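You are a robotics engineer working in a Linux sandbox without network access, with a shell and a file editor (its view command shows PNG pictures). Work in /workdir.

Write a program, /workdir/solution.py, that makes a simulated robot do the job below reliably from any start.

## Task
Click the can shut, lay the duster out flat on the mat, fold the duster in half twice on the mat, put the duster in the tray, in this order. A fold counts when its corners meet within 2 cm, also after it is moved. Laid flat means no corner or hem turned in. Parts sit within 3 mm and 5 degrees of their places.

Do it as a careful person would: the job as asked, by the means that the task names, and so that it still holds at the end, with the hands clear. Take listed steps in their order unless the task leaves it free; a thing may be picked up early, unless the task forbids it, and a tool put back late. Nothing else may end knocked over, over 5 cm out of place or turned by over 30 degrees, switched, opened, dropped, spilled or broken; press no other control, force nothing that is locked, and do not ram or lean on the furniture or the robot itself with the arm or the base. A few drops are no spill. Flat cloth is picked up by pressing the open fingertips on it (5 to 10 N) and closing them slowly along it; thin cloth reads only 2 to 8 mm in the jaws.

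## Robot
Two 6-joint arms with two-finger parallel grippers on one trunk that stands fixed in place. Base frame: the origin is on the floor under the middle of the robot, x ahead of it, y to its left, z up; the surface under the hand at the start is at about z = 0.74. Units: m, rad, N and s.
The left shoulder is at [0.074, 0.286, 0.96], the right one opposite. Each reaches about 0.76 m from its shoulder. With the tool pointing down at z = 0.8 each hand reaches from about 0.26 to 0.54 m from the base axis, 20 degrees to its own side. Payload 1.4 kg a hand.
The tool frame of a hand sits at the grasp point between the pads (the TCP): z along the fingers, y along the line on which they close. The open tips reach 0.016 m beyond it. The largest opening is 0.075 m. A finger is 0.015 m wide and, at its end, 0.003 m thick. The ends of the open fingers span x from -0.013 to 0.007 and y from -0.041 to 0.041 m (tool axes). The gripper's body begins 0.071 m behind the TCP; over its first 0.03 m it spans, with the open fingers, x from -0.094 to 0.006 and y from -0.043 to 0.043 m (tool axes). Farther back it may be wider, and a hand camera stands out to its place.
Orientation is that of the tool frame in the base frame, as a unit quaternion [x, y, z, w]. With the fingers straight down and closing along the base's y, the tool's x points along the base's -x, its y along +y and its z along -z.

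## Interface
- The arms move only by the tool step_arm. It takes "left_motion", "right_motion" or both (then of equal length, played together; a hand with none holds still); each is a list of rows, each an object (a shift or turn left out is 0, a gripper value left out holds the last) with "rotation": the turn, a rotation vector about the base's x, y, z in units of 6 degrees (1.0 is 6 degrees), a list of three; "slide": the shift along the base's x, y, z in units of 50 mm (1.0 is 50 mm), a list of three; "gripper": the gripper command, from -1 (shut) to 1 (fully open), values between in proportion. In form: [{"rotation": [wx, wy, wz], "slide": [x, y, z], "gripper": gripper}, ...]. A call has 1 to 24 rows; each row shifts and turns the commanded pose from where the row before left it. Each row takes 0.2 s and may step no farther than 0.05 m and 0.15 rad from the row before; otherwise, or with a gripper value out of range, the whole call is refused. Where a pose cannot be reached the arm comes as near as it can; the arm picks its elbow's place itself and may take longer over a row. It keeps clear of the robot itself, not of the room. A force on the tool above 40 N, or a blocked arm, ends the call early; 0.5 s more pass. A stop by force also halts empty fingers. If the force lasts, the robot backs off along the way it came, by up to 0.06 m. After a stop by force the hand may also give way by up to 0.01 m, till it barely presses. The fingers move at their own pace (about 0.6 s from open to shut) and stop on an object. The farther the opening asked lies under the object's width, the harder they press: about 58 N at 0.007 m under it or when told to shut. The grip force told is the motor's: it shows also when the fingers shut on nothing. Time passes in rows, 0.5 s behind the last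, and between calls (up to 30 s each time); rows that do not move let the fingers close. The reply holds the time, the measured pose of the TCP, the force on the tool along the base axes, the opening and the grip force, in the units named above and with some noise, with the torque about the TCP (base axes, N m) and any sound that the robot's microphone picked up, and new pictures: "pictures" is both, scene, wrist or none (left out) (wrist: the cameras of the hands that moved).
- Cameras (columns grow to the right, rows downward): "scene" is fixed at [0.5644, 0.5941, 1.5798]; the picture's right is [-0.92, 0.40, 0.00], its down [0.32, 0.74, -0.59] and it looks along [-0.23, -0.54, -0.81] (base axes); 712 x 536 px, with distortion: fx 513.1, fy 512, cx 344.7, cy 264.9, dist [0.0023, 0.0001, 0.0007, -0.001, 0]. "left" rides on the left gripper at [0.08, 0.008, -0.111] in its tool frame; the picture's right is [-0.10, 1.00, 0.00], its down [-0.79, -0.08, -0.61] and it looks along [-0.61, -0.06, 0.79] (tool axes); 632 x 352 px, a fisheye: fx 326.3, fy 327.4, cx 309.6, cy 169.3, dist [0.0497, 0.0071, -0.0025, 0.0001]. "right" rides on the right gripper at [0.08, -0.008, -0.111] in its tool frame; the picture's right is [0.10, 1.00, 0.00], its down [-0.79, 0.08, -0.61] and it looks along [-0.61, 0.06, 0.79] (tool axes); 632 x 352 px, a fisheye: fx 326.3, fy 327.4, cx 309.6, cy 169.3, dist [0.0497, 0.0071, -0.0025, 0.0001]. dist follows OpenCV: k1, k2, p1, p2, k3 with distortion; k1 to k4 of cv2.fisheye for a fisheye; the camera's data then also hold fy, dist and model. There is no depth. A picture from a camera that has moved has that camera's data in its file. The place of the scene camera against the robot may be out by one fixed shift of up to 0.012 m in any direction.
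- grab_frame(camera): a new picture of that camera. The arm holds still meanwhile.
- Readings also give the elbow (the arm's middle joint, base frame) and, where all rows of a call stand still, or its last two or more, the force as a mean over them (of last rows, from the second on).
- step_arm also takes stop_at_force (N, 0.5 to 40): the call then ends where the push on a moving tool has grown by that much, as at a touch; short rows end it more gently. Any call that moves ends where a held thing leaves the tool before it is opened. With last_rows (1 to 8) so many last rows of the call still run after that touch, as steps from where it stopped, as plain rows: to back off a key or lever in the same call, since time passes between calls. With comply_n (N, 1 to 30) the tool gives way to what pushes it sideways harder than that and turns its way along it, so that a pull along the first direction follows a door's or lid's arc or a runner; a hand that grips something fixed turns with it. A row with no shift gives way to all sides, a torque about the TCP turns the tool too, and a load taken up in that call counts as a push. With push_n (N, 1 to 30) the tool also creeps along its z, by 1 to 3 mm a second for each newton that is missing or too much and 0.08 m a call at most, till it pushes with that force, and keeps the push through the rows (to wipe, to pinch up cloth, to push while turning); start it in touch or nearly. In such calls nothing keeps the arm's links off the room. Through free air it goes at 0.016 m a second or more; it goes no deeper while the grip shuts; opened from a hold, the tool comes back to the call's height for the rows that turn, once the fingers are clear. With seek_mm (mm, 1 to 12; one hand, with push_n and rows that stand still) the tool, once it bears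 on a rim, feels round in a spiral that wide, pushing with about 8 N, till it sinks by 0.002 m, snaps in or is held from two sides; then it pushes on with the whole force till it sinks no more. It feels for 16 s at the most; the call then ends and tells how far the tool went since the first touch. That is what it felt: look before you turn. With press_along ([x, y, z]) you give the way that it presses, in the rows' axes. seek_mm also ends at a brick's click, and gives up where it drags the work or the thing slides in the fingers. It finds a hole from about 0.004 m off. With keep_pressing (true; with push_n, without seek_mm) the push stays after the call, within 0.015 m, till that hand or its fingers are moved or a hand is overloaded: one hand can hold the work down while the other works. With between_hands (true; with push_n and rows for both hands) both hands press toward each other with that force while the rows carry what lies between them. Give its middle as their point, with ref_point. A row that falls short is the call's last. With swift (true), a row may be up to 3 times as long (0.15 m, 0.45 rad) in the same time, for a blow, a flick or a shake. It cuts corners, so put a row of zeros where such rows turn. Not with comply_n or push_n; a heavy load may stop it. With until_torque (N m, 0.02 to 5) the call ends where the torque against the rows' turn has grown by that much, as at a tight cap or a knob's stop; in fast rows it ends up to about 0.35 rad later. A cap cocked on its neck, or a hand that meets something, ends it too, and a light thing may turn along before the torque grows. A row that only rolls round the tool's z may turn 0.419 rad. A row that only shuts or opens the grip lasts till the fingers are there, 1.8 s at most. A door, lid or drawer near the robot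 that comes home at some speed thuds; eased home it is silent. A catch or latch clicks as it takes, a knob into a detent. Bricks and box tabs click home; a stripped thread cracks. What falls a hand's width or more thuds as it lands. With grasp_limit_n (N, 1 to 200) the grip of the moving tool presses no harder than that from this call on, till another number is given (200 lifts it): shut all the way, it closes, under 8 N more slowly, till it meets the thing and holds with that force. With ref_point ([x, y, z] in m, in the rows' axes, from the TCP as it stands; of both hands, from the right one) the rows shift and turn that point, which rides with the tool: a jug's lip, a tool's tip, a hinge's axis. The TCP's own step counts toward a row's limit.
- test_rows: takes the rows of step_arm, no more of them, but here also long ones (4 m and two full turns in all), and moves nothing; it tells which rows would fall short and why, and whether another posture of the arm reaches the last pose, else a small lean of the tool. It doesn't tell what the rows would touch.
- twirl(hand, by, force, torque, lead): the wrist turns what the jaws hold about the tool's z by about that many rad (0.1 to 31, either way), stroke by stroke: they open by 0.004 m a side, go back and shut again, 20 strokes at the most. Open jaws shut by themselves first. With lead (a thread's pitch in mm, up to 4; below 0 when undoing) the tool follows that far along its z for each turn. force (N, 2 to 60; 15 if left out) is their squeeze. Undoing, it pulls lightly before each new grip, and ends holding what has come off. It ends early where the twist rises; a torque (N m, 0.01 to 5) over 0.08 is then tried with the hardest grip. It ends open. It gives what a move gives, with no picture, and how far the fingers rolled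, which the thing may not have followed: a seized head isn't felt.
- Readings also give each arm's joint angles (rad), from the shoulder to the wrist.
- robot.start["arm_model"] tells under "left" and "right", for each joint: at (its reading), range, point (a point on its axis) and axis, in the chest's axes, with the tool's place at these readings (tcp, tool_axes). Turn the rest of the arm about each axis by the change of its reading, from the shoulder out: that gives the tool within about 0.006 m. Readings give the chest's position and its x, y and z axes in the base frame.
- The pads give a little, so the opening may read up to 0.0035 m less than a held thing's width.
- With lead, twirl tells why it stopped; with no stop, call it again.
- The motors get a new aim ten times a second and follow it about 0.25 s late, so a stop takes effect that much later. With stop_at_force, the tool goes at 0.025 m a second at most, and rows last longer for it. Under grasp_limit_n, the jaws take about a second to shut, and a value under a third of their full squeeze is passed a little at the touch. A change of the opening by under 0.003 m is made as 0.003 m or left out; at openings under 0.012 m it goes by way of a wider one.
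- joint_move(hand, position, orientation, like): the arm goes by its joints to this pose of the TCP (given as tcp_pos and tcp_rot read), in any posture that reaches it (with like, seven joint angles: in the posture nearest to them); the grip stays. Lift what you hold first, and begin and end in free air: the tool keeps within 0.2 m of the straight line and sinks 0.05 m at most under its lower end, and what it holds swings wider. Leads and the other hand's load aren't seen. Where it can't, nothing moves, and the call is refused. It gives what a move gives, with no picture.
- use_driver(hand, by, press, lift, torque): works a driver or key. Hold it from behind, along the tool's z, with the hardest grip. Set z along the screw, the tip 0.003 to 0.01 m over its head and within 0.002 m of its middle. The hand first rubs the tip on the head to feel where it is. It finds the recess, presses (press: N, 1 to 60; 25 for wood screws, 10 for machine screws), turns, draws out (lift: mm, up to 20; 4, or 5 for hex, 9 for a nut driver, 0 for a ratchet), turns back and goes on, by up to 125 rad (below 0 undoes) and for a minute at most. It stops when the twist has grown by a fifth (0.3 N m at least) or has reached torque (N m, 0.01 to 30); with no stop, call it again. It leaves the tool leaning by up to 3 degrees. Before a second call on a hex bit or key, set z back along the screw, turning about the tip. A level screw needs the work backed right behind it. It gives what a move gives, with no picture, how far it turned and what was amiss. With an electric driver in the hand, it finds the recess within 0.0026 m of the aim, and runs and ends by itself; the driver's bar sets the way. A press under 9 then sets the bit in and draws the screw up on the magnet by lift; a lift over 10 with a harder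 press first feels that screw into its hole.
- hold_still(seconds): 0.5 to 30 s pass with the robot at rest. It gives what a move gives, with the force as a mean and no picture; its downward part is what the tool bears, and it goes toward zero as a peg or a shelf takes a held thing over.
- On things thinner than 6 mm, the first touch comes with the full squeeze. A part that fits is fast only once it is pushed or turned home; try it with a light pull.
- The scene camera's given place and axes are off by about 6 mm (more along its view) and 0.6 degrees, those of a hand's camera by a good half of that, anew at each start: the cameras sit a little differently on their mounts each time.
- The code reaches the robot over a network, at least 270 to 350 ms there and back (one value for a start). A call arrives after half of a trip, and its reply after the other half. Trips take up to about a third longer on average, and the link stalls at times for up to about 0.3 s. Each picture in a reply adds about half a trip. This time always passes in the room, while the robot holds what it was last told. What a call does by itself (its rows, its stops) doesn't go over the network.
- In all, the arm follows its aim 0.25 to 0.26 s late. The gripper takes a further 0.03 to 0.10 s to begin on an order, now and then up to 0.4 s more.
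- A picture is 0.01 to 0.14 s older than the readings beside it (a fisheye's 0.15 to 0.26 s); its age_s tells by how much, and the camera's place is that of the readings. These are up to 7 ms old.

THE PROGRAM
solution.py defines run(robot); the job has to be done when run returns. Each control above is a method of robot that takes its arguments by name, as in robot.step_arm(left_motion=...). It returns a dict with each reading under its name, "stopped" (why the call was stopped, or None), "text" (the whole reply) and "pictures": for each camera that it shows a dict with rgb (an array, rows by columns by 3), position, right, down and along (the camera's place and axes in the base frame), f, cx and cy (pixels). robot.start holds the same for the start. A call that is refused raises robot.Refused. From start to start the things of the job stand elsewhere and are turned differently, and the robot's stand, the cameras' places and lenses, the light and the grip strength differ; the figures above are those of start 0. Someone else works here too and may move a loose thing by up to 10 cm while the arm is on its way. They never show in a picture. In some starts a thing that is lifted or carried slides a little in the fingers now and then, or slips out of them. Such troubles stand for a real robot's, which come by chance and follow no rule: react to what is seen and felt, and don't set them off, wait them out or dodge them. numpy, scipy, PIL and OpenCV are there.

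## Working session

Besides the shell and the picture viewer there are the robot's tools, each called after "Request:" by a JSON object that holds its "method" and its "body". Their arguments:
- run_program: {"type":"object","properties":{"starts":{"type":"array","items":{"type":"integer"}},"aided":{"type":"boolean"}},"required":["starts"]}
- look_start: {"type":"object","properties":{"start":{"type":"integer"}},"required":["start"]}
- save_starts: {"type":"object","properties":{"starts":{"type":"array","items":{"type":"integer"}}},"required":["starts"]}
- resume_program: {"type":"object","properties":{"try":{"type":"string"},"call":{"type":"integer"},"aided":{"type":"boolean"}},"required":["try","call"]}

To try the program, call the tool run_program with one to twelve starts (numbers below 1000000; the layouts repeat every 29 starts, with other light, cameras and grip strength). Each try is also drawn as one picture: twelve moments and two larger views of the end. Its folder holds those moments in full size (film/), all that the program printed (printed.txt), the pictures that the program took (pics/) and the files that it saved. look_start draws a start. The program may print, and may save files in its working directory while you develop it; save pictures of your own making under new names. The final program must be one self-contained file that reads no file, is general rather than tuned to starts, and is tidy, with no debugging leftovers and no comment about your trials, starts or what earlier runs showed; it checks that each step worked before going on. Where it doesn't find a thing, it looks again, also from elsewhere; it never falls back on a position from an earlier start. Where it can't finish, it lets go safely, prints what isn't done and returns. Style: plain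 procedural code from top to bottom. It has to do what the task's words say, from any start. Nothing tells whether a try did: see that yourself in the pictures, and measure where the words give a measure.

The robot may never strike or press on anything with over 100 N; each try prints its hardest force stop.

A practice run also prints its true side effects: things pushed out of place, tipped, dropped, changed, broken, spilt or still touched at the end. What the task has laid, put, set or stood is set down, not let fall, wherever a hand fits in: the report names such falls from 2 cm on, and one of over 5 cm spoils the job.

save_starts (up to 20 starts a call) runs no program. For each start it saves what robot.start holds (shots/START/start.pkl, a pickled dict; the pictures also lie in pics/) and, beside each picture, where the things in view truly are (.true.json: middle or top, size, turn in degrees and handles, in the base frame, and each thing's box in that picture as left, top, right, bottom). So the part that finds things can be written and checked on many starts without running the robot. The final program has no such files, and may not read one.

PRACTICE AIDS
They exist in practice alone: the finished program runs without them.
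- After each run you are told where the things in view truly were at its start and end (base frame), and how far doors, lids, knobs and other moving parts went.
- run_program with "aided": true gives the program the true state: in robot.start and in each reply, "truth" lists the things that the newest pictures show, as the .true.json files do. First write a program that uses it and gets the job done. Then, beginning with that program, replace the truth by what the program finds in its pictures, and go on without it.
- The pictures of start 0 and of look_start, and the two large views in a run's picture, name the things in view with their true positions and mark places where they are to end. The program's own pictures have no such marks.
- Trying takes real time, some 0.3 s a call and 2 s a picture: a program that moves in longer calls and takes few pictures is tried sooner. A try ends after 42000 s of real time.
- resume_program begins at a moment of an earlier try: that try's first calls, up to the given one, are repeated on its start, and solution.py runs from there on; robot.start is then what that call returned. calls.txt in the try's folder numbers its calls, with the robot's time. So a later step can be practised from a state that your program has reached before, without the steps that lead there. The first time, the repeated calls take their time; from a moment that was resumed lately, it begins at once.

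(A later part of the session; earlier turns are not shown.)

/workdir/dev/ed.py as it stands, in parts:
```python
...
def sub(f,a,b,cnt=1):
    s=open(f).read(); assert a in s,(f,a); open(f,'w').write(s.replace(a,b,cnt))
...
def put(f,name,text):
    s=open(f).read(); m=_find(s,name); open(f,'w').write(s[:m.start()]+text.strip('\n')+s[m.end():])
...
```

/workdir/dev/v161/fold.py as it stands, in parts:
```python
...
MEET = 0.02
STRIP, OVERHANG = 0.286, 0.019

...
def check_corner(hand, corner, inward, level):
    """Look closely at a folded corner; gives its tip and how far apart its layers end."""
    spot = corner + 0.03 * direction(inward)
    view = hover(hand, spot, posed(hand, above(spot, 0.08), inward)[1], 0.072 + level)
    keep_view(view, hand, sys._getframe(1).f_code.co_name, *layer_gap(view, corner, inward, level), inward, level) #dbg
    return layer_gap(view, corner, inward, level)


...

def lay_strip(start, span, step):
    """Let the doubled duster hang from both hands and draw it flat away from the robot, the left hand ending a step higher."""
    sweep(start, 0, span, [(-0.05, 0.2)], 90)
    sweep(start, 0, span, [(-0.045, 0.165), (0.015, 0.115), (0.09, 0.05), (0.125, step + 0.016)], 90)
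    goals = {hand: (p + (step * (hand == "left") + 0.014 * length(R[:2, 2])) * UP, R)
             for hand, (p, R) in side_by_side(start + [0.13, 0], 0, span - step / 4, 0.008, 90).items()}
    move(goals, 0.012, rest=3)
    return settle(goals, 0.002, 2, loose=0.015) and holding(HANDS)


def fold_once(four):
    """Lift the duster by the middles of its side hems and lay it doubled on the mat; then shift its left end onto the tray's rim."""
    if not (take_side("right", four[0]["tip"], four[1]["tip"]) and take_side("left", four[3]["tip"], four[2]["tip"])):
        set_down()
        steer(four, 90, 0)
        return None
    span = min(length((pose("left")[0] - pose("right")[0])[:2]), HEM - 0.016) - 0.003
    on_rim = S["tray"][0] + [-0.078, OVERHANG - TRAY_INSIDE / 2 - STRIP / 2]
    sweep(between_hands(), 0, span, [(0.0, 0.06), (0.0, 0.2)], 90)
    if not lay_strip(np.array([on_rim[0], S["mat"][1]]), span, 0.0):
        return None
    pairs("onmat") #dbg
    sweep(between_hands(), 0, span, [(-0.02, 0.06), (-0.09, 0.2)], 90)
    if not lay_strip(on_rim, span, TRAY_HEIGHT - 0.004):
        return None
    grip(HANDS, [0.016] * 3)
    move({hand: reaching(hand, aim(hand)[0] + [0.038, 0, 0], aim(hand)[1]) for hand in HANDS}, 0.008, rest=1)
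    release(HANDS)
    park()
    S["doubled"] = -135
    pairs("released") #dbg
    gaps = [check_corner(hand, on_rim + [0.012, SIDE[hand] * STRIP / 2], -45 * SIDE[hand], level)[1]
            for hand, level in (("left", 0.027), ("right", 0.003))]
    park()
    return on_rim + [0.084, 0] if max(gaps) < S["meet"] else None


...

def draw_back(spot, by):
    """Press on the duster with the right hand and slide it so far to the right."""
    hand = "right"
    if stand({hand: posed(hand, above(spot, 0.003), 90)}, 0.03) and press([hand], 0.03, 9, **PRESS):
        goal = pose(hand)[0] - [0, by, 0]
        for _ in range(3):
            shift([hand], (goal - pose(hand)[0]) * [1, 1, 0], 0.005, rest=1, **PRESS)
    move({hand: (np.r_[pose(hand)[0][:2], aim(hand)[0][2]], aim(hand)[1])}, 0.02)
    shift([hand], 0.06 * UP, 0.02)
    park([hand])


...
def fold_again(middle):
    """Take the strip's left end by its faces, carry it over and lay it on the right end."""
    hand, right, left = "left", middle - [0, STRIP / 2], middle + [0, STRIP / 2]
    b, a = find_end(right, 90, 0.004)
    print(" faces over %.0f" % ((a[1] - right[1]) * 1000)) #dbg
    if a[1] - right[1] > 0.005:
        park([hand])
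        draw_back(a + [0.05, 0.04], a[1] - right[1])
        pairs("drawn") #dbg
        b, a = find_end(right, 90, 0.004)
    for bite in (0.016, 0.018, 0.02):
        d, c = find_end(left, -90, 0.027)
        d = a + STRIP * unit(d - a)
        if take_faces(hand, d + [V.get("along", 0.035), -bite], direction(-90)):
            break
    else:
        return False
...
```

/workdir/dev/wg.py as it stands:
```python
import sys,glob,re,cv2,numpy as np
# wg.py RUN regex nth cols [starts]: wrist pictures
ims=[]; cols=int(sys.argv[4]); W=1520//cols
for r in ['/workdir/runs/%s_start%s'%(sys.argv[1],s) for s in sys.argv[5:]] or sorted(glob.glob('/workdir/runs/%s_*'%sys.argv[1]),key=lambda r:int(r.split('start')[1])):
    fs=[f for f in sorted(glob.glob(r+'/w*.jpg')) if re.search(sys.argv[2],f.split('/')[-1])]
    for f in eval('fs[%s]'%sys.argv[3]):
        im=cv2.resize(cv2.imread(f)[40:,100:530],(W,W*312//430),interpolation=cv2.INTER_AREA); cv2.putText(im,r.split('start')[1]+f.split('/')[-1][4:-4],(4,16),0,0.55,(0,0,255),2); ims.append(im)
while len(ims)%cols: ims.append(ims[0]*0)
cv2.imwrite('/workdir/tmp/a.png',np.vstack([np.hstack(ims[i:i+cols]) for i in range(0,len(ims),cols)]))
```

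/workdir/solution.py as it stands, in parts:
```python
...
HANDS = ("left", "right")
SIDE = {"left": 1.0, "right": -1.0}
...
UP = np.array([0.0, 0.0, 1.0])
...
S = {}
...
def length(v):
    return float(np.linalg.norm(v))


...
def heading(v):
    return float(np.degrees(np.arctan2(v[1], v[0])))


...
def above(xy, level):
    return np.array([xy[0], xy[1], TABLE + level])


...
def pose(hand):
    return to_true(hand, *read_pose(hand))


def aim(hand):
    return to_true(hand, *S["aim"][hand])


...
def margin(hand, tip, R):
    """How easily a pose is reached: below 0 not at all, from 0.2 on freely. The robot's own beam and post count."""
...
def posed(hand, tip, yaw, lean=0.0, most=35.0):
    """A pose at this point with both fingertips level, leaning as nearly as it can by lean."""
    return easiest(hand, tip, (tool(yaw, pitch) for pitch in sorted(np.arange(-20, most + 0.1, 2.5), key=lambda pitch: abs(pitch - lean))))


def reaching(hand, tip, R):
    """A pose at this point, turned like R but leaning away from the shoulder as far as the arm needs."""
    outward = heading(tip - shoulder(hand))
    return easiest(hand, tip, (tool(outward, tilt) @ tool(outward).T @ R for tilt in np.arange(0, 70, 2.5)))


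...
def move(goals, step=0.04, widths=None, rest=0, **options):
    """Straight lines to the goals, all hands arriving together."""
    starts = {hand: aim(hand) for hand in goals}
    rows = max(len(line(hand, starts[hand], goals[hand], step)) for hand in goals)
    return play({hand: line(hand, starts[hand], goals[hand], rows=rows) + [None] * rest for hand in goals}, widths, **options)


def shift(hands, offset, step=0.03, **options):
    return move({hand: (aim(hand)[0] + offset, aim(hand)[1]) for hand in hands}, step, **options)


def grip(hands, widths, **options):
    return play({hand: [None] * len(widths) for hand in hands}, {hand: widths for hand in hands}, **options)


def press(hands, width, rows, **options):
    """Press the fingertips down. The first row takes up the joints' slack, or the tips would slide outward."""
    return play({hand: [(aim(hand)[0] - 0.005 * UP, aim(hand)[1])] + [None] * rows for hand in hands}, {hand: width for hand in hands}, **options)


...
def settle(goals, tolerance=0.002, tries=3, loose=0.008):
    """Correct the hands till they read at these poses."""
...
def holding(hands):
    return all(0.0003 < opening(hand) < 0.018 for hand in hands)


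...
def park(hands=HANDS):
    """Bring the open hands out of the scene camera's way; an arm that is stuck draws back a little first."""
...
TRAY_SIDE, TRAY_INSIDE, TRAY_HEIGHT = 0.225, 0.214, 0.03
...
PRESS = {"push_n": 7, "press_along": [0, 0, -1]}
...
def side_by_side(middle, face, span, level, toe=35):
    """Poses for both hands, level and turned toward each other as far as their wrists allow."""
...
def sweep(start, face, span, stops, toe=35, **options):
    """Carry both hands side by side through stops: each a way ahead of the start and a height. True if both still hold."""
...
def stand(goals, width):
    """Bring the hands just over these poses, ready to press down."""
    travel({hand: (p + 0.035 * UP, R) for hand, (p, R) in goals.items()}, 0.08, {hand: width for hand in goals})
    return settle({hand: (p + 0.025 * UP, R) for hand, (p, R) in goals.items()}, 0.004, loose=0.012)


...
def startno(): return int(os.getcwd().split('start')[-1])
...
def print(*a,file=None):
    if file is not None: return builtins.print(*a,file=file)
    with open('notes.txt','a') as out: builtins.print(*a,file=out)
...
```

```bash
cd /workdir/dev && diff v152/cloth.py cloth.py; diff v152/core.py core.py; diff <(sed -n '/^def hem_ends/,/^def check_corner/p' v152/fold.py) <(sed -n '/^def hem_ends/,/^def check_corner/p' fold.py); cat tray.py; python3 rel.py 151 | cut -c1-900; python3 un.py 152
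```

```text
98,100c98,104
<     """Poses for both hands, level and turned toward each other."""
<     return {hand: reaching(hand, above(middle + side * span / 2 * direction(face + 90), level), tool(face - side * toe))
<             for hand, side in SIDE.items()}
---
>     """Poses for both hands, level and turned toward each other as far as their wrists allow."""
>     poses = {}
>     for hand, side in SIDE.items():
>         p = above(middle + side * span / 2 * direction(face + 90), level)
>         outward = heading(p - shoulder(hand))
>         poses[hand] = reaching(hand, p, tool(np.clip(face - side * toe, outward - 100, outward + 100)))
>     return poses
301c301,302
<         paths[hand] = line(hand, here, rise, 0.035) + line(hand, rise, over, 0.045) + line(hand, over, (p, R), 0.025) + [None] * 2
---
>         across = [q if margin(hand, *q) > 0.08 else reaching(hand, *q) for q in line(hand, rise, over, 0.045)]
>         paths[hand] = line(hand, here, rise, 0.035) + across + line(hand, across[-1], (p, R), 0.025) + [None] * 2


# ---------------------------------------------------------------- the tray

def wall_grip(tray, wall, along, flip, lean):
    """The hand's pose on one of the tray's walls."""
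    middle, turn = tray
    xy = middle + (TRAY_SIDE / 2 - 0.003) * direction(turn + wall) + along * direction(turn + wall + 90)
    return above(xy, 0.013), tool(turn + wall + flip, lean)


def slide_tray(tray, goal, posts):
    """Slide the tray by one wall; gives the hand's poses at the start and the end, or None."""
    hand = "left"
    goal = goal[0], tray[1] + wrap(goal[1] - tray[1], 90)

    def cost(choice):
        poses = [wall_grip(place, *choice) for place in (tray, goal)]
        return (abs(choice[1]) * 10 + abs(choice[3]) / 20 + 30 * max(0, 0.3 - min(margin(hand, *p) for p in poses))
                + sum(abs(wrap(heading(-R[:, 0]) - heading(p - shoulder(hand)))) / 180 for p, R in poses)
                + 150 * max(0, 0.03 - min(clearance(hand_points(*p, 0.045), posts) for p in poses)))

    choice = min(((wall, along, flip, lean) for wall in (0, 90, 180, 270) for along in (-0.06, 0, 0.06)
                  for flip in (-90, 90) for lean in (0, 10, 20)), key=cost)
    p, R = wall_grip(tray, *choice)
    travel({hand: (p + 0.035 * UP, R)}, widths={hand: 0.045})
    settle({hand: (p + 0.03 * UP, R)}, 0.004)
    if not (shift([hand], -0.028 * UP, 0.005, stop_at_force=8) and settle({hand: (p, R)}, 0.003)):
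        return None
    grip([hand], [0], grasp_limit_n=25)
    if not 0.0015 < opening(hand) < 0.012:
        return None
    before, off = pose(hand), aim(hand)[0] - pose(hand)[0]
    rows = int(max(length(goal[0] - tray[0]) / 0.015, abs(goal[1] - tray[1]) / 4)) + 1
    path = [wall_grip((tray[0] + t * (goal[0] - tray[0]), tray[1] + t * (goal[1] - tray[1])), *choice) for t in np.arange(1, rows + 1) / rows]
    play({hand: [(q + off * UP, Q) for q, Q in path] + [None] * 2})
    settle({hand: path[-1]}, 0.004, 1)
    return before, pose(hand)


def move_tray(goal, posts, tolerance):
    """Bring the tray to a place, looking after each slide. The place that it came from is kept."""
    slid = None
    for attempt in range(5):
        tray = search_tray()
        if tray is None:
            park()
            continue
        if slid and "tray_home" not in S:
            (p0, R0), (p1, R1) = slid
            back = R0 @ R1.T
            S["tray_home"] = p0[:2] + back[:2, :2] @ (tray[0] - p1[:2]), tray[1] + heading(back[:, 0])
        S["tray"], place = tray, goal(tray)
        if length(place[0] - tray[0]) < tolerance and abs(wrap(place[1] - tray[1], 90)) < 6:
            return True
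        if attempt < 4:
            slid = slide_tray(tray, place, posts)
            grip(["left"], [0.045] * 2, grasp_limit_n=200)
            shift(["left"], 0.06 * UP, 0.02)
            park()
    return False


def clear_mat():
    """Slide the tray off the mat, to its left."""
    x, y, turn, _, half = S["mat"]
    return move_tray(lambda tray: (np.array([0.385, y + half + 0.142]), np.degrees(turn)), np.zeros((0, 3)), 0.012)
--- 152 
  flat t=384|mr-3/2:0|ml-2/3:1|L -3,1,6 g2|R -11,5,7 g13|st[305,142,305,143]|o3.3|st[298,144,304,133]|o6.9|sq[164,157]|twice 32/33 (-11,4,5 -21,10,9 -22,24,9) g40 e606|twice 32/33 (-11,4,4 -21,9,5 -26,20,6) g19 e37|twice 33/34 (-11,3,4 -22,8,5 -27,20,6) g40 e247|twice 34/34 (-11,3,3 -23,7,4 -29,18,5) g17 e159|
  flat t=959|mr-2/4:-10|ml-1/6:3|L -4,2,1 g0|R -8,4,7 g15|st[302,140,301,145]|o5.1|sq[150,162]|twice 9/14 (-9,3,2 -8,-1,12 -4,5,12) g13|sq[150,162]|o4.2|scoop 8/14|rim 5/13|sq[153,147]|trayl 8/15 (-3,0,5 -1,0,14 -4,7,13) g11|home 9/16|The job is done
--- 153 
  flat t=342|mr0/-2:2|ml2/1:1|L -7,2,6 g1|R -10,5,1 g5|st[305,142,295,144]|o3.0|st[299,143,284,141]|o4.4|sq[148,164]|twice 16/16 (-8,4,2 -2,-6,7 -1,10,10) g19 e51|twice 17/17 (-8,4,1 -2,-7,4 -3,10,8) g19 e72|twice 17/17 (-8,4,1 -2,-6,4 -8,10,8) g17 e11|twice 16/17 (-8,4,1 -2,-6,5 -9,9,10) g16|
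  flat t=1070|mr2/-10:-7|ml7/-2:-3|L -6,0,3 g1|R -3,2,4 g2|st[296,143,298,146]|o3.0|st[287,142,292,139]|o3.3|st[287,142,301,134]|o3.7|sq[166,149]|twice 12/19 (-4,3,2 -3,-9,11 -1,-3,19) g7|sq[167,148]|o3.3|scoop 12/18|rim 13/18|sq[157,153]|trayl 12/19 (0,-1,5 11,-6,12 6,4,18) g26 e20|
  flat False t=1948|Not done: lay t
--- 154 
  flat False t=1809|Not done: lay t
--- 155 
  flat t=367|mr7/-3:5|ml0/-1:0|L -4,-1,-1 g3|R -7,0,4 g4 e3|st[294,145,297,137]|o2.8|st[288,145,297,134]|o8.8|sq[157,153]|twice 13/13 (-5,-1,3 -3,3,9 0,11,5) g19|twice 12/12 (-5,-1,4 -3,3,9 1,10,5) g18|twice 13/13 (-4,0,2 -2,5,8 1,12,6) g16|twice 11/12 (-3,0,2 -3,5,7 0,11,6) g14|sq[152,158]|o5.0|scoop 11/12|rim 10/10|sq[153,150]|trayl 14/14 (-3,-2,4 -1,6,4 -6,12,3) g18|
  flat t=1484|mr-1/-1:2|ml7/-3:8|L -10,28,1 g2|R -5,9,-4 g7 e2|st[301,141,299,135]|o6.8|sq[155,153]|twice 35/41 (-6,8,-3 0,4,8 21,28,21) g31 e32|twice 31/39 (-6,7,-3 0,3,7 18,26,22) g28 e25|twice 25/34 (-5,7,-2 0,4,6 12,22,23) g29 e136|twice 23/33 (-5,6,-2 1,4,6 12,20,23) g27 e5|
  flat False t=1852|Not done: lay t
--- 156 
  flat t=795|mr2/-3:3|ml-0/-5:-8|L -28,-1,9 g8|R -4,1,2 g3|st[308,145,296,138]|o3.4|st[290,144,285,135]|o6.1|sq[156,158]|twice 14/20 (-3,1,3 -4,3,18 1,14,15) g18 e96|twice 13/19 (-3,1,4 -4,4,17 1,13,15) g17 e87|twice 13/20 (-3,1,3 -6,4,14 -5,13,15) g18 e89|twice 13/20 (-3,0,2 -5,3,14 -5,12,16) g15 e11|sq[154,159]|o4.9|scoop 13/21|rim 6/14|sq[156,149]|trayl 12/18 (0,-3,3 -3,0,13 -4,9,16) g12|home 13/18|The job is done
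--- 157 
  flat t=275|mr-3/8:3|mr-4/9:5|ml-2/-0:1|L -7,0,5 g0|R -3,3,6 g3|st[298,143,295,145]|o2.7|st[290,145,284,144]|o2.3|st[275,144,257,143]|sq[276,157]|
  flat t=679|mr1/2:-0|ml0/0:3|L -4,-4,3 g5|R -2,0,8 g2|st[297,145,291,142]|o4.2|sq[154,157]|twice 7/21 (-2,-1,8 0,-3,9 2,4,21) g8|sq[155,155]|o3.8|scoop 7/21|rim 7/21|sq[156,151]|trayl 8/21 (0,-1,10 4,-5,13 0,3,21) g9|home 8/21|The job is done
--- 158 
  flat t=999|mr1/-2:-1|ml2/-0:7|L -7,2,9 g1|R -2,1,-1 g4|st[298,132,299,145]|o3.8|sq[155,155]|twice 13/23 (-7,1,-1 -2,-11,7 4,-4,19) g16|twice 13/19 (-7,2,0 -2,-11,8 2,-4,16) g13|sq[152,155]|o5.1|scoop 13/19|rim 17/22|sq[160,153]|trayl 17/21 (-2,-3,1 13,-11,11 10,-3,19) g17|
  flat t=1597|mr-0/5:2|ml-2/4:4|L -6,-6,4 g6|R -8,-4,3 g3|st[305,148,299,146]|o8.6|sq[156,153]|twice 12/13 (-4,-1,3 0,3,6 4,8,8) g15|twice 10/11 (-4,-2,3 1,2,5 3,6,6) g12|sq[156,153]|o4.8|scoop 12/12|rim 15/16|sq[159,149]|trayl 15/15 (2,-3,5 12,5,5 11,9,6) g18|Not done: fold 
--- 159 
  flat t=849|mr-5/-20:-29|mr-0/12:3|mr-0/10:0|ml-2/-1:-7|L 5,-4,13 g2|R -11,-4,5 g1|st[291,137,291,147]|o7.4|sq[156,153]|twice 12/17 (-9,0,3 -1,3,5 0,9,15) g14|twice 11/15 (-10,0,2 -2,3,4 -2,8,12) g12|sq[156,153]|o3.3|scoop 13/16|rim 21/24|sq[157,148]|trayl 20/24 (0,-1,7 13,7,5 14,14,14) g21 e51|
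  flat t=1410|mr2/-0:1|ml2/-11:-6|L -2,-2,0 g3|R -21,-12,7 g5|st[307,151,293,141]|o3.7|sq[157,152]|twice 26/26 (-22,-14,2 -14,-13,17 -11,-10,17) g15|twice 26/26 (-22,-14,2 -15,-14,15 -12,-11,15) g12|sq[156,152]|o3.7|scoop 25/25|rim 17/18|sq[158,147]|trayl 16/17 (-6,-12,11 8,-5,9 9,-5,11) g22|
  flat False t=1980|Not done: lay t
--- 160 
  flat t=445|mr3/-1:5|ml2/-6:-9|L -4,-2,-1 g7|R -8,2,1 g4 e2|st[301,141,295,142]|o6.2|sq[151,157]|twice 13/15 (-6,2,3 0,0,13 7,3,11) g13|sq[151,157]|o3.8|scoop 14/16|rim 11/14|sq[156,147]|trayl 10/13 (-2,-1,6 6,0,10 7,5,10) g11|home 10/13|The job is done
--- 161 
  flat t=398|mr1/-3:-3|ml-3/-3:-7|L -2,-6,16 g2|R -6,0,2 g3|st[300,144,290,142]|o3.1|st[283,144,279,138]|o7.6|sq[150,222]|
  flat t=901|mr-4/4:3|ml2/-4:3|L -5,-4,0 g4|R -8,-4,0 g2|st[293,143,296,142]|o4.5|sq[156,151]|twice 18/27 (-7,-3,0 -13,6,14 -6,15,21) g16|twice 17/26 (-7,-3,0 -13,6,12 -6,14,20) g15|sq[155,151]|o3.4|scoop 17/25|rim 18/24|sq[156,147]|trayl 20/30 (-2,-2,1 -14,4,12 -16,13,22) g21 e196|
  flat t=1682|mr-4/-6:-4|ml0/-18:-17|ml1/12:13|ml-0/-6:-5|L -9,8,0 g4|R -1,6,0 g10|st[300,136,293,140]|o3.4|st[284,134,294,142]|o7.6|sq[163,149]|twice 20/26 (-2,7,0 3,-8,21 11,11,13) g11|sq[162,150]|o7.0|scoop 18/27|rim 29/33|sq[164,154]|trayl 26/32 (-1,6,0 20,-10,19 17,3,14) g26|Not done: fold 
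--- 162 
  flat t=298|mr-1/-1:1|ml-1/2:-4|L -9,2,2 g2|R -3,3,1 g4|st[296,142,291,139]|o3.1|st[283,141,291,134]|o5.0|sq[156,152]|twice 7/12 (-2,3,2 -7,-2,10 -4,5,11) g8|sq[156,152]|o4.2|scoop 7/12|rim 11/15|sq[153,150]|trayl 10/15 (-3,-2,3 -6,-9,9 -10,-2,11) g9|home 9/13|The job is done
--- 163 
  flat False t=1843|Not done: lay t
--- 1000 
  [t=256 None] .20 T20 rg T34 w .75 R .77 N .72 L .79 L .92 s .87 e1 .85 NO .82 e0e1e2 .84 s .93 .93 FLAT@1115#12 mr ml on3 on4 st.48 o4.6 sq.25 tw40 tw40 
  [t=1323 #16] .25 T3 w .92 s .95 .95 FLAT@1504#22 mr ml ml ml ml on3 on10 st.48 o3.7 sq.25 tw20 tw21 
  [t=1794 #26] .25 T26 rg T33 w .93 s .95 .95 FLAT@2088#32 mr ml on3 on3 st.47 o8.0 sq.24 tw19 tw16 sq.24 o3.9 sq.23 tr14
--- 1001 
  [t=141 None] .27 T29 w .43 rg T34 w .96 e3 .95 .95 FLAT@573#5 mr ml ml on0 on6 st.48 o3.2 st.46 o7.4 sq.25 tw17 tw3 sq.25 o3.4 sq.24 tr18 
  [t=945 #14] .23 rg .31 T2 rg T33 w .93 s .95 .95 FLAT@1374#20 mr ml on1 on2 st.48 o7.0 sq.26 tw16 sq.26 o3.2 sq.24 tr17 
  [t=1626 #27] .24 rg T26 rg T29 w .92 s .93 e2 .92 s .93 e2 .92 NO .84 s .80 N .94 s .94 .94 FLAT@2269#39 mr mr mr ml on8 on6 st.45 o6.1 sq.24 tw11 sq.24 o4.0 sq.22 tr11
--- 1002 
  [t=152 None] .31 T30 w .95 .95 FLAT@307#3 mr ml on2 on6 st.48 o8.4 sq.29 
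  [t=480 #7] .29 T27 w .65 N .80 L .92 s .93 s .91 s .92 s .91 NO .88 s .83 s .80 N .78 T26 rg T27 w .75 N .71 L .87 s .90 e1 .88 s .89 NO .89 e0 .92 s .90 e0 .90 s .89 N .90 s .93 s .92 s .93 .93 FLAT@2058#35 mr ml on1 on3 st.47 o2.9 st.44 o4.0 sq.24 tw40 tw40 
  [t=2338 #40] .24 T32 w .90 s .89 e1e2 .88 s .90 e1 .89 N .89 s .90 s .90 s .92 s .91 NO .85 s .85 s .85 N .89 s .93 s .92 s .94 e0 .92 FLAT@3151#61 mr ml on5 on2 st.46 o10.7 sq.26 
  [t=3323 #65] .26 T17 rg T17 rg rg T24 w .75 R .77 N .76 L .75 rg T27 w .90 s .93 e3 .92 s .91 s .94 FLAT@4502#75 mr ml 
  [t=4613 #75] NOFLAT@4980#75 
  [t=4988 #75] NOFLAT@5019#75
--- 1003 
  [t=89 None] .21 T30 w .90 s .91 s .93 .93 FLAT@282#5 mr ml on2 on3 st.47 o5.3 sq.25 tw21 tw21 
  [t=482 #9] .25 T31 w .93 s .95 .95 FLAT@644#15 mr ml on2 on4 st.47 o8.6 sq.25 tw14 sq.25 o4.9 sq.25 tr40 
  [t=858 #22] .26 rg T22 rg T25 rg T27 w .88 s .86 e2 .86 N .90 s .93 s .90 s .91 s .89 N .92 s .95 .95 FLAT@1638#35 mr ml on1 on7 st.47 o8.4 sq.25 tw27 tw18 sq.25 sq.25 tw26 tw23 
  [t=1907 #43] .25 T31 w .86 s .89 s .90 s .91 s .87 N .93 s .95 .95 FLAT@2245#54 mr ml on1 on5 st.47 o3.6 sq.24 tw15 sq.24 o2.9 sq.24 tr15
--- 1004
--- 1005 
  [t=93 None] .30 T31 w .93 s .97 .97 FLAT@270#4 mr ml on3 on2 st.48 o3.3 st.46 o3.5 sq.25 tw17 tw18 sq.25 sq.25 tw16 tw17 sq.25 o4.0 sq.23 tr14
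--- 1006 
  [t=141 None] .23 T24 rg .24 T28 w .39 rg T21 rg .34 T18 rg rg T28 w .33 rg T27 w .63 R .66 N .66 T21 rg T31 w .82 s .88 e2e3 .86 NO .73 N .90 s .90 e0e2 .93 s .87 NO .76 T26 rg T22 rg T26 w NOFLAT@2378#17 
  [t=2387 #17] .45 rg T23 rg T26 w .86 s .91 e1 .91 s .89 NO .89 e0e3 .87 s .89 e0 .89 N .89 s .91 e0 .90 s .83 LO .78 L .78 rg T18 rg T30 w .90 s .91 s .90 s .93 .93 FLAT@3765#37 mr ml on12 on13 st.46 o8.8 sq.26 tw40 tw40 
  [t=3986 #41] .26 T24 rg T22 rg T20 rg T27 w .77 N .77 R .88 s .90 s .86 NO .77 T31 w .91 s .88 e3 .87 s .90 s .91 N NOFLAT@5102#55
--- 1007 
  [t=235 None] .24 T28 w .68 L .93 s .92 s .91 s .93 .93 FLAT@614#7 mr ml on1 on5 st.47 o3.0 st.45 o6.2 sq.26 tw16 tw16 sq.26 o4.6 sq.25 tr15
--- 1008 
  [t=134 None] .21 T25 rg T27 w .31 rg T26 rg T24 rg T29 w .93 s .90 e1 .90 s .89 LO .91 s .90 s .91 s .92 s .93 FLAT@1017#11 mr ml on3 on1 st.48 o2.7 st.46 o3.6 sq.26 tw22 tw21 
  [t=1281 #16] .26 T27 w .61 L .79 N .89 s .94 .94 FLAT@1611#24 mr ml on30 on12 
  [t=1704 #24] .48 .45 T21 rg T26 rg T28 w .81 s .82 e0e1 .80 L .90 s .89 e1 .87 s .94 .94 FLAT@2485#36 mr ml on27 on2 
  [t=2586 #36] .48 T26 rg T27 rg T28 w .53 rg T26 rg T22 rg T30 w .88 s .92 s .88 s .91 e0e2 .88 LO .77 N .88 s .89 e0e2 .90 s .78 R .73 T30 w .86 s .92 e1 .91 s .88 L .92 s .95 e0e2 .91 s .88 NO .79 N .92 s .94 .94 FLAT@4415#63 mr mr ml on5 on6 st.45 o9.0 sq.25 tw35 tw22 
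  [t=4659 #67] .24 T24 rg T37 w .83 s .89 e1e3 .87 s .90 RO NOFLAT@5080#74
--- 1009 
  [t=154 None] .25 T27 w .89 s .93 s .95 .95 FLAT@380#5 mr ml on1 on3 st.48 o4.1 sq.25 tw16 tw17 sq.25 o2.7 sq.25 tw15 sq.25 o3.8 sq.25 tr20 
  [t=736 #16] .27 rg T20 rg T20 rg T29 w .39 rg T22 rg T25 rg T21 rg .29 rg T32 w .78 R .70 N .68 rg T20 rg T27 w .84 s .89 e1e3 .87 s .86 NO .78 N .91 s .94 e2 .93 s .90 e2 .89 NO .84 e1 .83 s .85 NO .83 e1e2e3 .79 T30 w .82 s .77 N NOFLAT@3314#40 
  [t=3328 #40] .82 s .86 s .82 NO .84 e1e3 .81 N .93 s .92 e1 .92 s .90 s .93 FLAT@3763#50 mr ml on14 on1 st.47 o3.9 sq.24 tw10 sq.24 o3.2 sq.24 tr19 
  [t=4029 #57] .25 rg T18 rg T25 rg T23 w .36 rg T32 w .93 s .91 s .92 s .92 e2 .91 N .92 s .91 s .91 s .93 e2 .92 L NOFLAT@5093#70
--- 1010 
  [t=96 None] .20 T29 w .79 N .83 s .82 e0 .83 L .92 s .96 .96 FLAT@526#8 mr mr ml on3 on3 st.47 o6.0 sq.24 tw10 sq.24 o3.2 sq.24 tr9
--- 1011 
  [t=100 None] .26 T33 w .68 L .81 s .90 e1 .90 s .91 e1 .90 N .92 s .95 .95 FLAT@543#10 mr ml on2 on2 st.47 o10.2 sq.26 
  [t=709 #14] .26 T30 rg T22 rg T34 w .91 s .94 e2 .94 e2 .93 s .93 RO .92 s .95 .95 FLAT@1294#23 mr ml on2 on2 st.47 o4.0 sq.25 tw19 tw18 sq.25 o3.4 sq.24 tr23 
  [t=1557 #31] .24 rg T31 w .90 s .95 .95 FLAT@1785#36 mr ml on21 on3 
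  [t=1881 #36] .47 T24 rg T26 rg T29 w .91 s .92 e1 .90 s .92 s .93 N .92 s .89 e3 .88 s .89 R .93 s .91 s .93 s .92 s .95 FLAT@2645#53 mr ml on2 on6 st.48 o2.8 st.46 o4.3 sq.25 tw40 tw40 
  [t=2891 #58] .25 T23 rg T31 w .79 N .79 R .86 s .88 s .89 s .90 s .89 L .90 s .91 e2 .91 s .89 NO .80 e1 .81 N .91 s .94 .94 FLAT@3784#77 mr ml on2 on4 st.48 o3.7 sq.25 tw13 sq.25 o3.7 sq.23 tr26 
  [t=4012 #84] .24 rg T25 rg T27 w .90 s .93 s .88 s .92 e0 .90 N .93 s .94 .94 FLAT@4547#94 mr mr mr ml on18 on13 st.47 o2.8 st.45 sq.45 
  [t=4754 #99] .45 T- rg T30 w NOFLAT@5053#100
```

```bash
cd /workdir/dev && for r in ../runs/159_* ../runs/161_*; do echo $(basename $r) $(grep -E "^#[0-9]+ (onmat|released)" $r/notes.txt | head -2 | cut -d' ' -f4- | tr -d ' ') $(grep -E "^[0-9]+ fold_once<" $r/log.txt | head -2 | tail -1 | sed 's/.* r \[/[/' | cut -c1-50); done
```

```text
159_start164 [[313,-143,1],[310,-142,1],[313,153,9],[319,154,2]] [[320,-52,1],[317,-51,2],[312,232,35],[315,232,27]] [479 -38 7] d[ 2 1 -2] y90 p2 r-4.2 f[-4 -4 0]
159_start165 [[339,48,3],[320,57,7],[315,352,4],[320,345,1]] [[371,151,3],[359,156,8],[339,442,18],[344,437,15]] [482 166 10] d[ -6 0 -10] y84 p28 r-23.0 f[2 3
159_start166 [[324,-1,4],[316,3,3],[311,298,3],[317,296,1]] [[335,113,4],[328,117,2],[318,394,14],[323,389,9]] [484 127 14] d[ 0 2 -3] y86 p20 r-18.4 f[-3 -3
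159_start167 [[316,-41,1],[316,-36,3],[308,256,4],[317,256,1]] [[333,50,1],[336,57,4],[309,334,41],[314,330,25]] [483 66 6] d[1 2 0] y88 p14 r-14.6 f[-4 -2 1]
159_start168 [[325,-47,15],[311,-46,11],[305,248,18],[315,238,11]] [[334,44,5],[330,45,4],[312,335,39],[317,330,35]] [473 61 6] d[-1 1 -5] y89 p10 r-10.5 f[-6 -4
159_start169 [[312,47,1],[309,48,2],[307,342,5],[315,345,4]] [[335,169,1],[333,170,3],[346,445,12],[355,446,8]] [478 180 7] d[ 1 -3 5] y84 p28 r-22.2 f[-2 -2
159_start170 [[319,-48,1],[319,-36,16],[311,252,4],[311,251,1]] [[328,47,1],[330,54,15],[313,336,30],[314,335,22]] [481 63 10] d[ 2 0 -4] y88 p12 r-13.0 f[-5 -4
159_start171 [[336,50,3],[322,60,7],[324,354,1],[332,347,4]] [[343,149,3],[334,155,7],[325,441,28],[331,436,29]] [486 167 13] d[ 1 0 -10] y82 p29 r-24.7 f[0 0
159_start172 [[319,-97,1],[316,-94,2],[314,201,2],[335,182,1]] [[321,-1,1],[320,2,2],[319,286,21],[328,271,10]] [475 12 10] d[ 0 2 -2] y90 p6 r-6.7 f[-5 -5 1]
159_start173 [[318,-135,1],[307,-138,6],[313,154,4],[318,160,1]] [[315,-38,1],[306,-40,6],[319,236,9],[323,238,5]] [477 -39 9] d[-3 -2 -2] y90 p1 r-1.4 f[-5 -3 1]
159_start174
159_start175 [[346,-91,1],[325,-94,2],[315,199,1],[319,202,1]] [[327,-1,1],[322,-2,2],[317,285,28],[322,286,28]] [486 12 8] d[ 3 -2 -4] y90 p6 r-7.9 f[-5 -3 0]
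161_start176 [[314,-97,6],[312,-87,14],[310,201,7],[314,199,1]] [[360,-15,5],[342,0,11],[335,260,47],[336,263,35]] [475 2 3] d[0 2 1] y90 p5 r-6.9 f[ 3 4 -1] o1
161_start177 [[352,-144,1],[290,-121,14],[309,162,1],[315,149,1]] [[332,-66,1],[297,-45,12],[310,228,20],[364,195,9]] [473 -50 5] d[ 2 0 -3] y-270 p1 r-1.2 f[-4 -2
161_start178 [[324,-50,1],[321,-49,2],[309,247,4],[314,247,1]] [[327,37,1],[324,37,2],[315,312,36],[317,313,28]] [471 68 12] d[-1 -1 0] y89 p12 r-12.0 f[-5 -3
161_start179 [[310,50,1],[308,55,2],[304,352,2],[309,348,1]] [[322,137,1],[319,141,1],[311,422,36],[362,403,17]] [472 151 14] d[0 2 1] y86 p24 r-20.5 f[-6 -6 1]
161_start180 [[298,18,1],[324,-1,7],[318,294,8],[326,313,7]] [[312,106,1],[337,87,7],[327,322,11],[329,352,46]] [478 102 10] d[-1 -1 7] y87 p17 r-16.2 f[-3 -2
161_start181 [[330,53,1],[308,66,1],[327,364,2],[330,352,1]] [[337,142,1],[322,154,1],[403,408,31],[402,401,4]] [480 152 15] d[ 1 3 -2] y85 p24 r-20.4 f[-4 -5
161_start182 [[319,6,2],[303,12,12],[303,308,3],[312,304,1]] [[348,98,1],[325,99,24],[304,377,42],[311,372,37]] [475 106 16] d[5 1 4] y88 p16 r-15.7 f[-4 -3 0]
161_start183 [[313,9,1],[307,7,2],[308,301,2],[313,306,1]] [[333,99,1],[336,93,2],[309,380,31],[313,383,24]] [476 108 12] d[10 -2 6] y87 p19 r-18.5 f[ 3 4 -
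161_start184 [[334,-91,1],[303,-89,5],[307,206,4],[313,200,1]] [[372,-12,1],[339,-11,5],[308,265,44],[312,269,35]] [472 4 5] d[ 6 -1 -2] y90 p5 r-6.4 f[4 4 1] o1
161_start185
161_start186 [[323,-144,6],[319,-146,8],[313,151,2],[320,153,1]] [[337,-57,6],[332,-55,7],[350,205,50],[348,208,38]] [483 -46 8] d[0 0 1] y90 p1 r-1.7 f[-5 -3 1] o1
161_start187 [[317,-96,1],[315,-91,8],[318,195,22],[316,202,3]] [[354,-23,1],[347,-17,7],[323,232,25],[315,254,27]] [471 2 3] d[-2 5 0] y90 p5 r-6.0 f[3 4 0] o1
```

```bash
cd /workdir/dev && python3 wg.py 161 "astride|shut|coming|free" -4: 4 179 182 183 184 186
```

```text
(no output)
```

View /workdir/tmp/a.png

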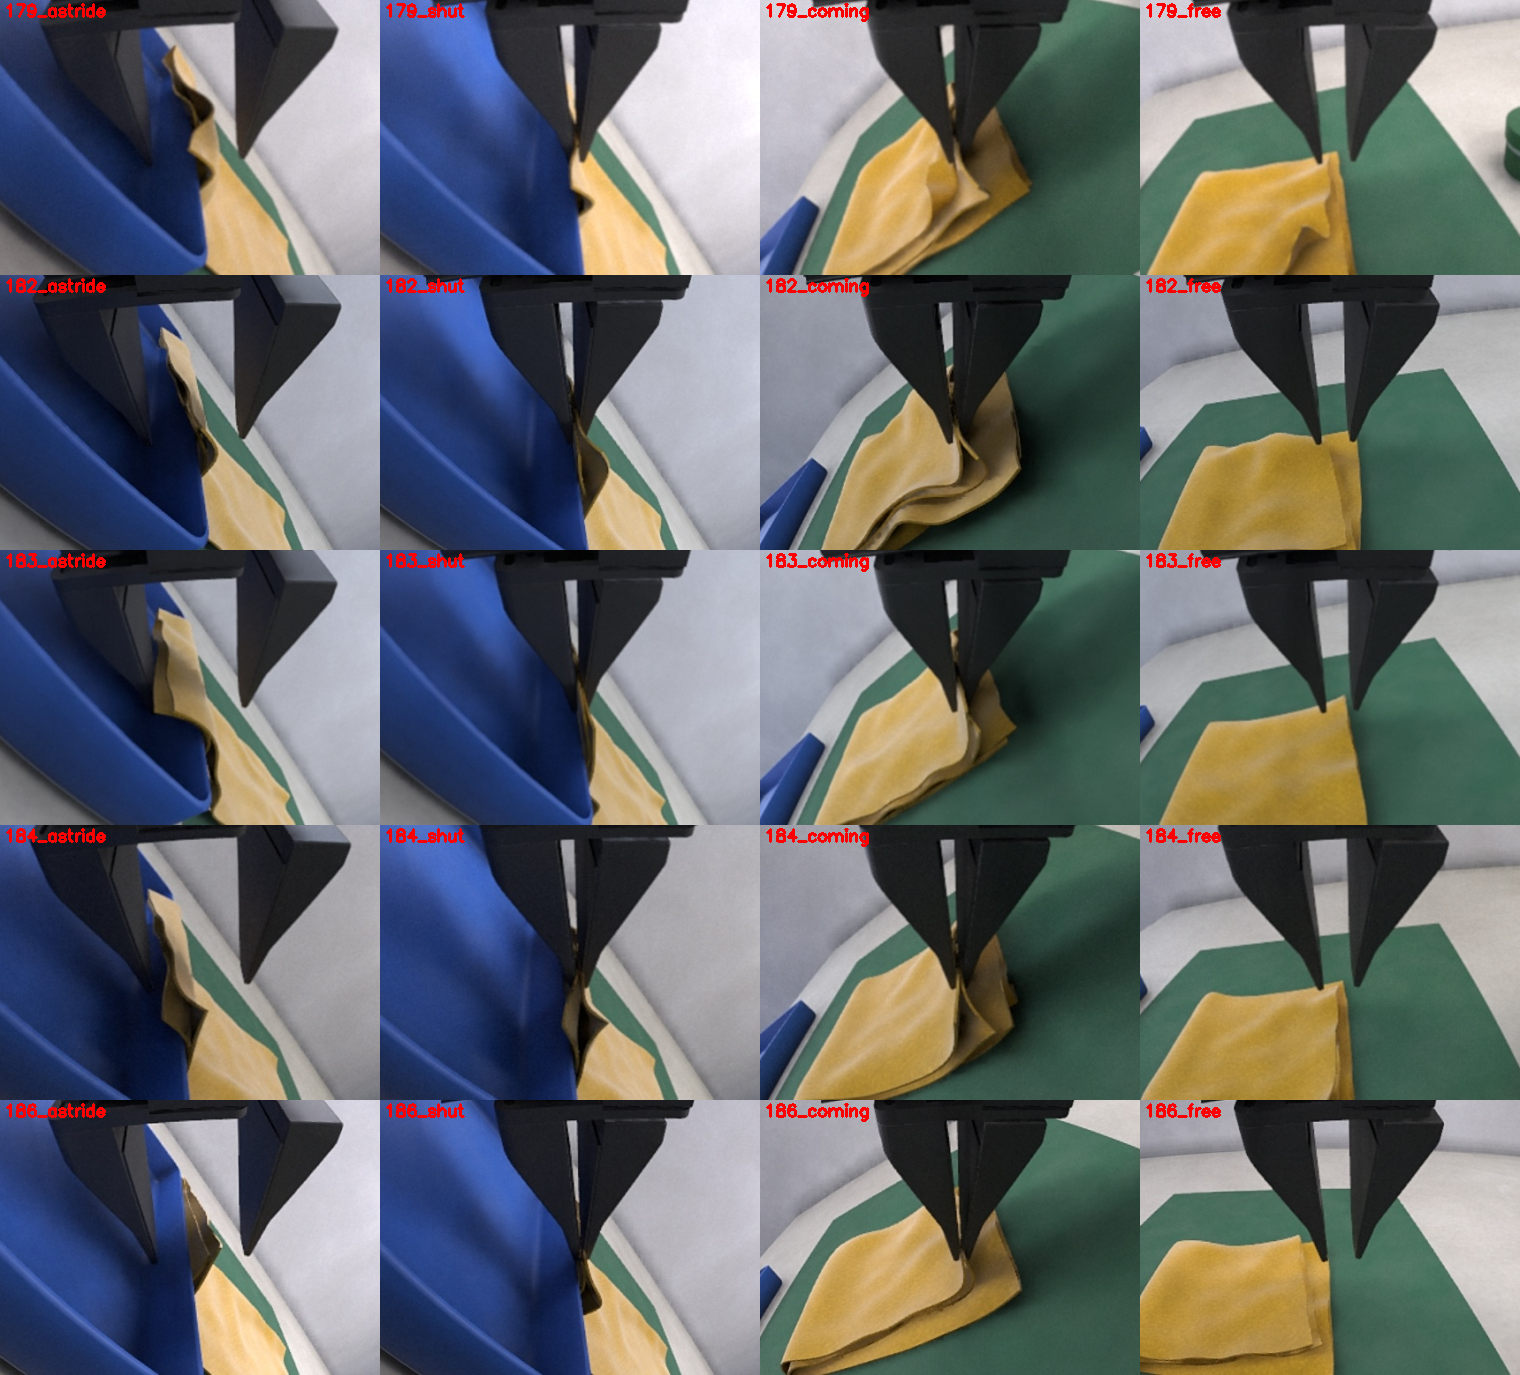

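```bash
cd /workdir/dev && cat ed.py && cat > /tmp/p.py <<'E'
exec(open('/workdir/dev/ed.py').read())
sub('fold.py','STRIP, OVERHANG = 0.286, 0.019','STRIP = 0.286')
put('fold.py','lay_strip','''def lay_strip(start, span, step):
    """Let the doubled duster hang from both hands and draw it flat away from the robot, the left hand ending a step higher."""
    k = V.get("drag", 0.02)
    sweep(start, 0, span, [(-0.05 - k, 0.2)], 90)
    sweep(start, 0, span, [(-0.045 - k, 0.165), (0.015 - k, 0.115), (0.09 - k, 0.05), (0.125, step + 0.016)], 90)
    goals = {hand: (p + (step * (hand == "left") + 0.014 * length(R[:2, 2])) * UP, R)
             for hand, (p, R) in side_by_side(start + [0.13, 0], 0, span - step / 4, 0.009, 90).items()}
    move(goals, 0.012, rest=3)
    return settle(goals, 0.003, 1, loose=0.015) and holding(HANDS)
''')
sub('fold.py','[-0.078, OVERHANG - TRAY_INSIDE / 2 - STRIP / 2]','[-0.078, 0.034 - TRAY_INSIDE / 2 - STRIP / 2]')
sub('fold.py','''    grip(HANDS, [0.016] * 3)
    move({hand: reaching(hand, aim(hand)[0] + [0.038, 0, 0], aim(hand)[1]) for hand in HANDS}, 0.008, rest=1)
''','''    shift(HANDS, 0.002 * UP, widths={hand: 0.016 for hand in HANDS}, rest=3)
    move({hand: reaching(hand, aim(hand)[0] + [0.036, 0, 0.002], aim(hand)[1]) for hand in HANDS}, 0.008, rest=1)
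''')
sub('fold.py','''    gaps = [check_corner(hand, on_rim + [0.012, SIDE[hand] * STRIP / 2], -45 * SIDE[hand], level)[1]
            for hand, level in (("left", 0.027), ("right", 0.003))]
    park()
    return on_rim + [0.084, 0] if max(gaps) < S["meet"] else None
''','''    gap = check_corner("right", on_rim + [0.012, -STRIP / 2], 45, 0.003)[1]
    park(["right"])
    return on_rim + [0.084, -0.015] if gap < MEET + 0.004 else None
''')
put('fold.py','draw_back','''def draw_back(hand, spot, by):
    """Press on the duster and slide it so far to the right."""
    if stand({hand: posed(hand, above(spot, 0.003), -90)}, 0.05) and press([hand], 0.05, 9, **PRESS):
        goal = pose(hand)[0] - [0, by, 0]
        for _ in range(3):
            shift([hand], (goal - pose(hand)[0]) * [1, 1, 0], 0.005, rest=1, **PRESS)
    move({hand: (np.r_[pose(hand)[0][:2], aim(hand)[0][2]], aim(hand)[1])}, 0.02)
    shift([hand], 0.06 * UP, 0.02)
''')
sub('fold.py','''    if a[1] - right[1] > 0.005:
        park([hand])
        draw_back(a + [0.05, 0.04], a[1] - right[1])
''','''    if a[1] - right[1] > 0.003:
        draw_back(hand, a + [0.065, 0.045], a[1] - right[1])
''')
E
python3 /tmp/p.py; cat > e51.py <<'E'
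V={}; LIMIT=650
def setup(): V.update(high=0.055,drag=(0.0,0.025)[startno()%2]); print(V)
E
./m.sh e51.py; cat > /tmp/t.py <<'E'
exec(open('/workdir/solution.py').read())
S.update(tip={h:np.zeros(3) for h in HANDS},error={"left":np.zeros(24),"right":np.zeros(24)})
import builtins
for my in (0.005,0.055,0.105,0.155,0.205):
  for y in (my,my+0.1):
    builtins.print(my,[[(round(margin(h,*g),2),round(heading(g[1][:,1])-90),round(np.degrees(np.arccos(-g[1][2,2])))) for h,g in side_by_side(np.array([x,y]),0,0.278,z,90).items()] for x,z in ((0.232,0.2),(0.237,0.165),(0.437,0.01))])
E
python3 /tmp/t.py; grep -E "^[0-9]+ fold_once<" ../runs/161_start184/log.txt; grep -n "" ../runs/161_start184/calls.txt | sed -n '225,240p' | cut -c1-200
```

```text
import re
def sub(f,a,b,cnt=1):
    s=open(f).read(); assert a in s,(f,a); open(f,'w').write(s.replace(a,b,cnt))
def _find(s,name):
    m=re.search(r'^def %s\(.*?(?=\n\n\n(?:def |# ---)|\n*\Z)'%name,s,re.S|re.M); assert m,name; return m
def put(f,name,text):
    s=open(f).read(); m=_find(s,name); open(f,'w').write(s[:m.start()]+text.strip('\n')+s[m.end():])
def cut(f,name):
    s=open(f).read(); m=_find(s,name); open(f,'w').write(s[:m.start()-3]+s[m.end():]); return m.group(0)
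def after(f,name,text):
    s=open(f).read(); m=_find(s,name); open(f,'w').write(s[:m.end()]+'\n\n\n'+text.strip('\n')+s[m.end():])
dups ['play', 'fold_once', 'report', 'pairs']
shadow cloth in layer_gap
undefined run {'refusal'}
0.005 [[(np.float64(0.32), -90, 0), (np.float64(0.32), 90, 0)], [(np.float64(0.46), -90, 0), (np.float64(0.46), 90, 0)], [(np.float64(0.76), -90, 0), (np.float64(0.75), 90, 0)]]
0.005 [[(np.float64(0.28), -90, 0), (np.float64(0.26), 90, 0)], [(np.float64(0.43), -90, 0), (np.float64(0.39), 90, 0)], [(np.float64(0.75), -90, 0), (np.float64(0.35), 90, 0)]]
0.055 [[(np.float64(0.3), -90, 0), (np.float64(0.3), 90, 0)], [(np.float64(0.45), -90, 0), (np.float64(0.44), 90, 0)], [(np.float64(0.82), -90, 0), (np.float64(0.59), 90, 0)]]
0.055 [[(np.float64(0.25), -90, 0), (np.float64(0.24), 90, 2)], [(np.float64(0.4), -90, 0), (np.float64(0.31), 90, 0)], [(np.float64(0.63), -90, 0), (np.float64(0.26), 90, 5)]]
0.105 [[(np.float64(0.28), -90, 0), (np.float64(0.26), 90, 0)], [(np.float64(0.43), -90, 0), (np.float64(0.39), 90, 0)], [(np.float64(0.75), -90, 0), (np.float64(0.35), 90, 0)]]
0.105 [[(np.float64(0.24), -86, 0), (np.float64(0.27), 90, 8)], [(np.float64(0.4), -86, 0), (np.float64(0.26), 90, 2)], [(np.float64(0.5), -90, 0), (np.float64(0.25), 89, 13)]]
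0.155 [[(np.float64(0.25), -90, 0), (np.float64(0.24), 90, 2)], [(np.float64(0.4), -90, 0), (np.float64(0.31), 90, 0)], [(np.float64(0.63), -90, 0), (np.float64(0.26), 90, 5)]]
0.155 [[(np.float64(0.27), -71, 0), (np.float64(0.28), 90, 13)], [(np.float64(0.42), -72, 0), (np.float64(0.23), 90, 8)], [(np.float64(0.43), -86, 0), (np.float64(0.22), 88, 20)]]
0.205 [[(np.float64(0.24), -86, 0), (np.float64(0.27), 90, 8)], [(np.float64(0.4), -86, 0), (np.float64(0.26), 90, 2)], [(np.float64(0.5), -90, 0), (np.float64(0.25), 89, 13)]]
0.205 [[(np.float64(0.3), -60, 0), (np.float64(0.2), 89, 20)], [(np.float64(0.44), -61, 0), (np.float64(0.23), 89, 18)], [(np.float64(0.43), -79, 0), (np.float64(0.25), 86, 30)]]
474 fold_once<fold_once l [442 277  32] d[ 2  0 -1] y-90 p0 r0.0 f[0 0 0] o16.3 r [437   4   5] d[ 3 -1 -2] y90 p1 r-1.0 f[-4 -3  1] o16.3  
477 fold_once<fold_once l [481 276  32] d[ 1  2 -1] y-90 p0 r0.4 f[-4  1  1] o16.3 r [472   4   5] d[ 6 -1 -2] y90 p5 r-6.4 f[4 4 1] o16.3  
225:225 468.2 s step_arm
226:226 474.5 s step_arm
227:227 476.6 s step_arm
228:228 478.0 s step_arm
229:229 479.6 s step_arm
230:230 484.5 s step_arm
231:231 484.8 s grab_frame
232:232 488.4 s step_arm
233:233 489.0 s grab_frame
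234:234 493.2 s step_arm
235:235 493.8 s grab_frame
236:236 498.1 s step_arm
237:237 501.7 s step_arm
238:238 505.0 s step_arm
239:239 509.1 s step_arm
240:240 510.8 s step_arm
```

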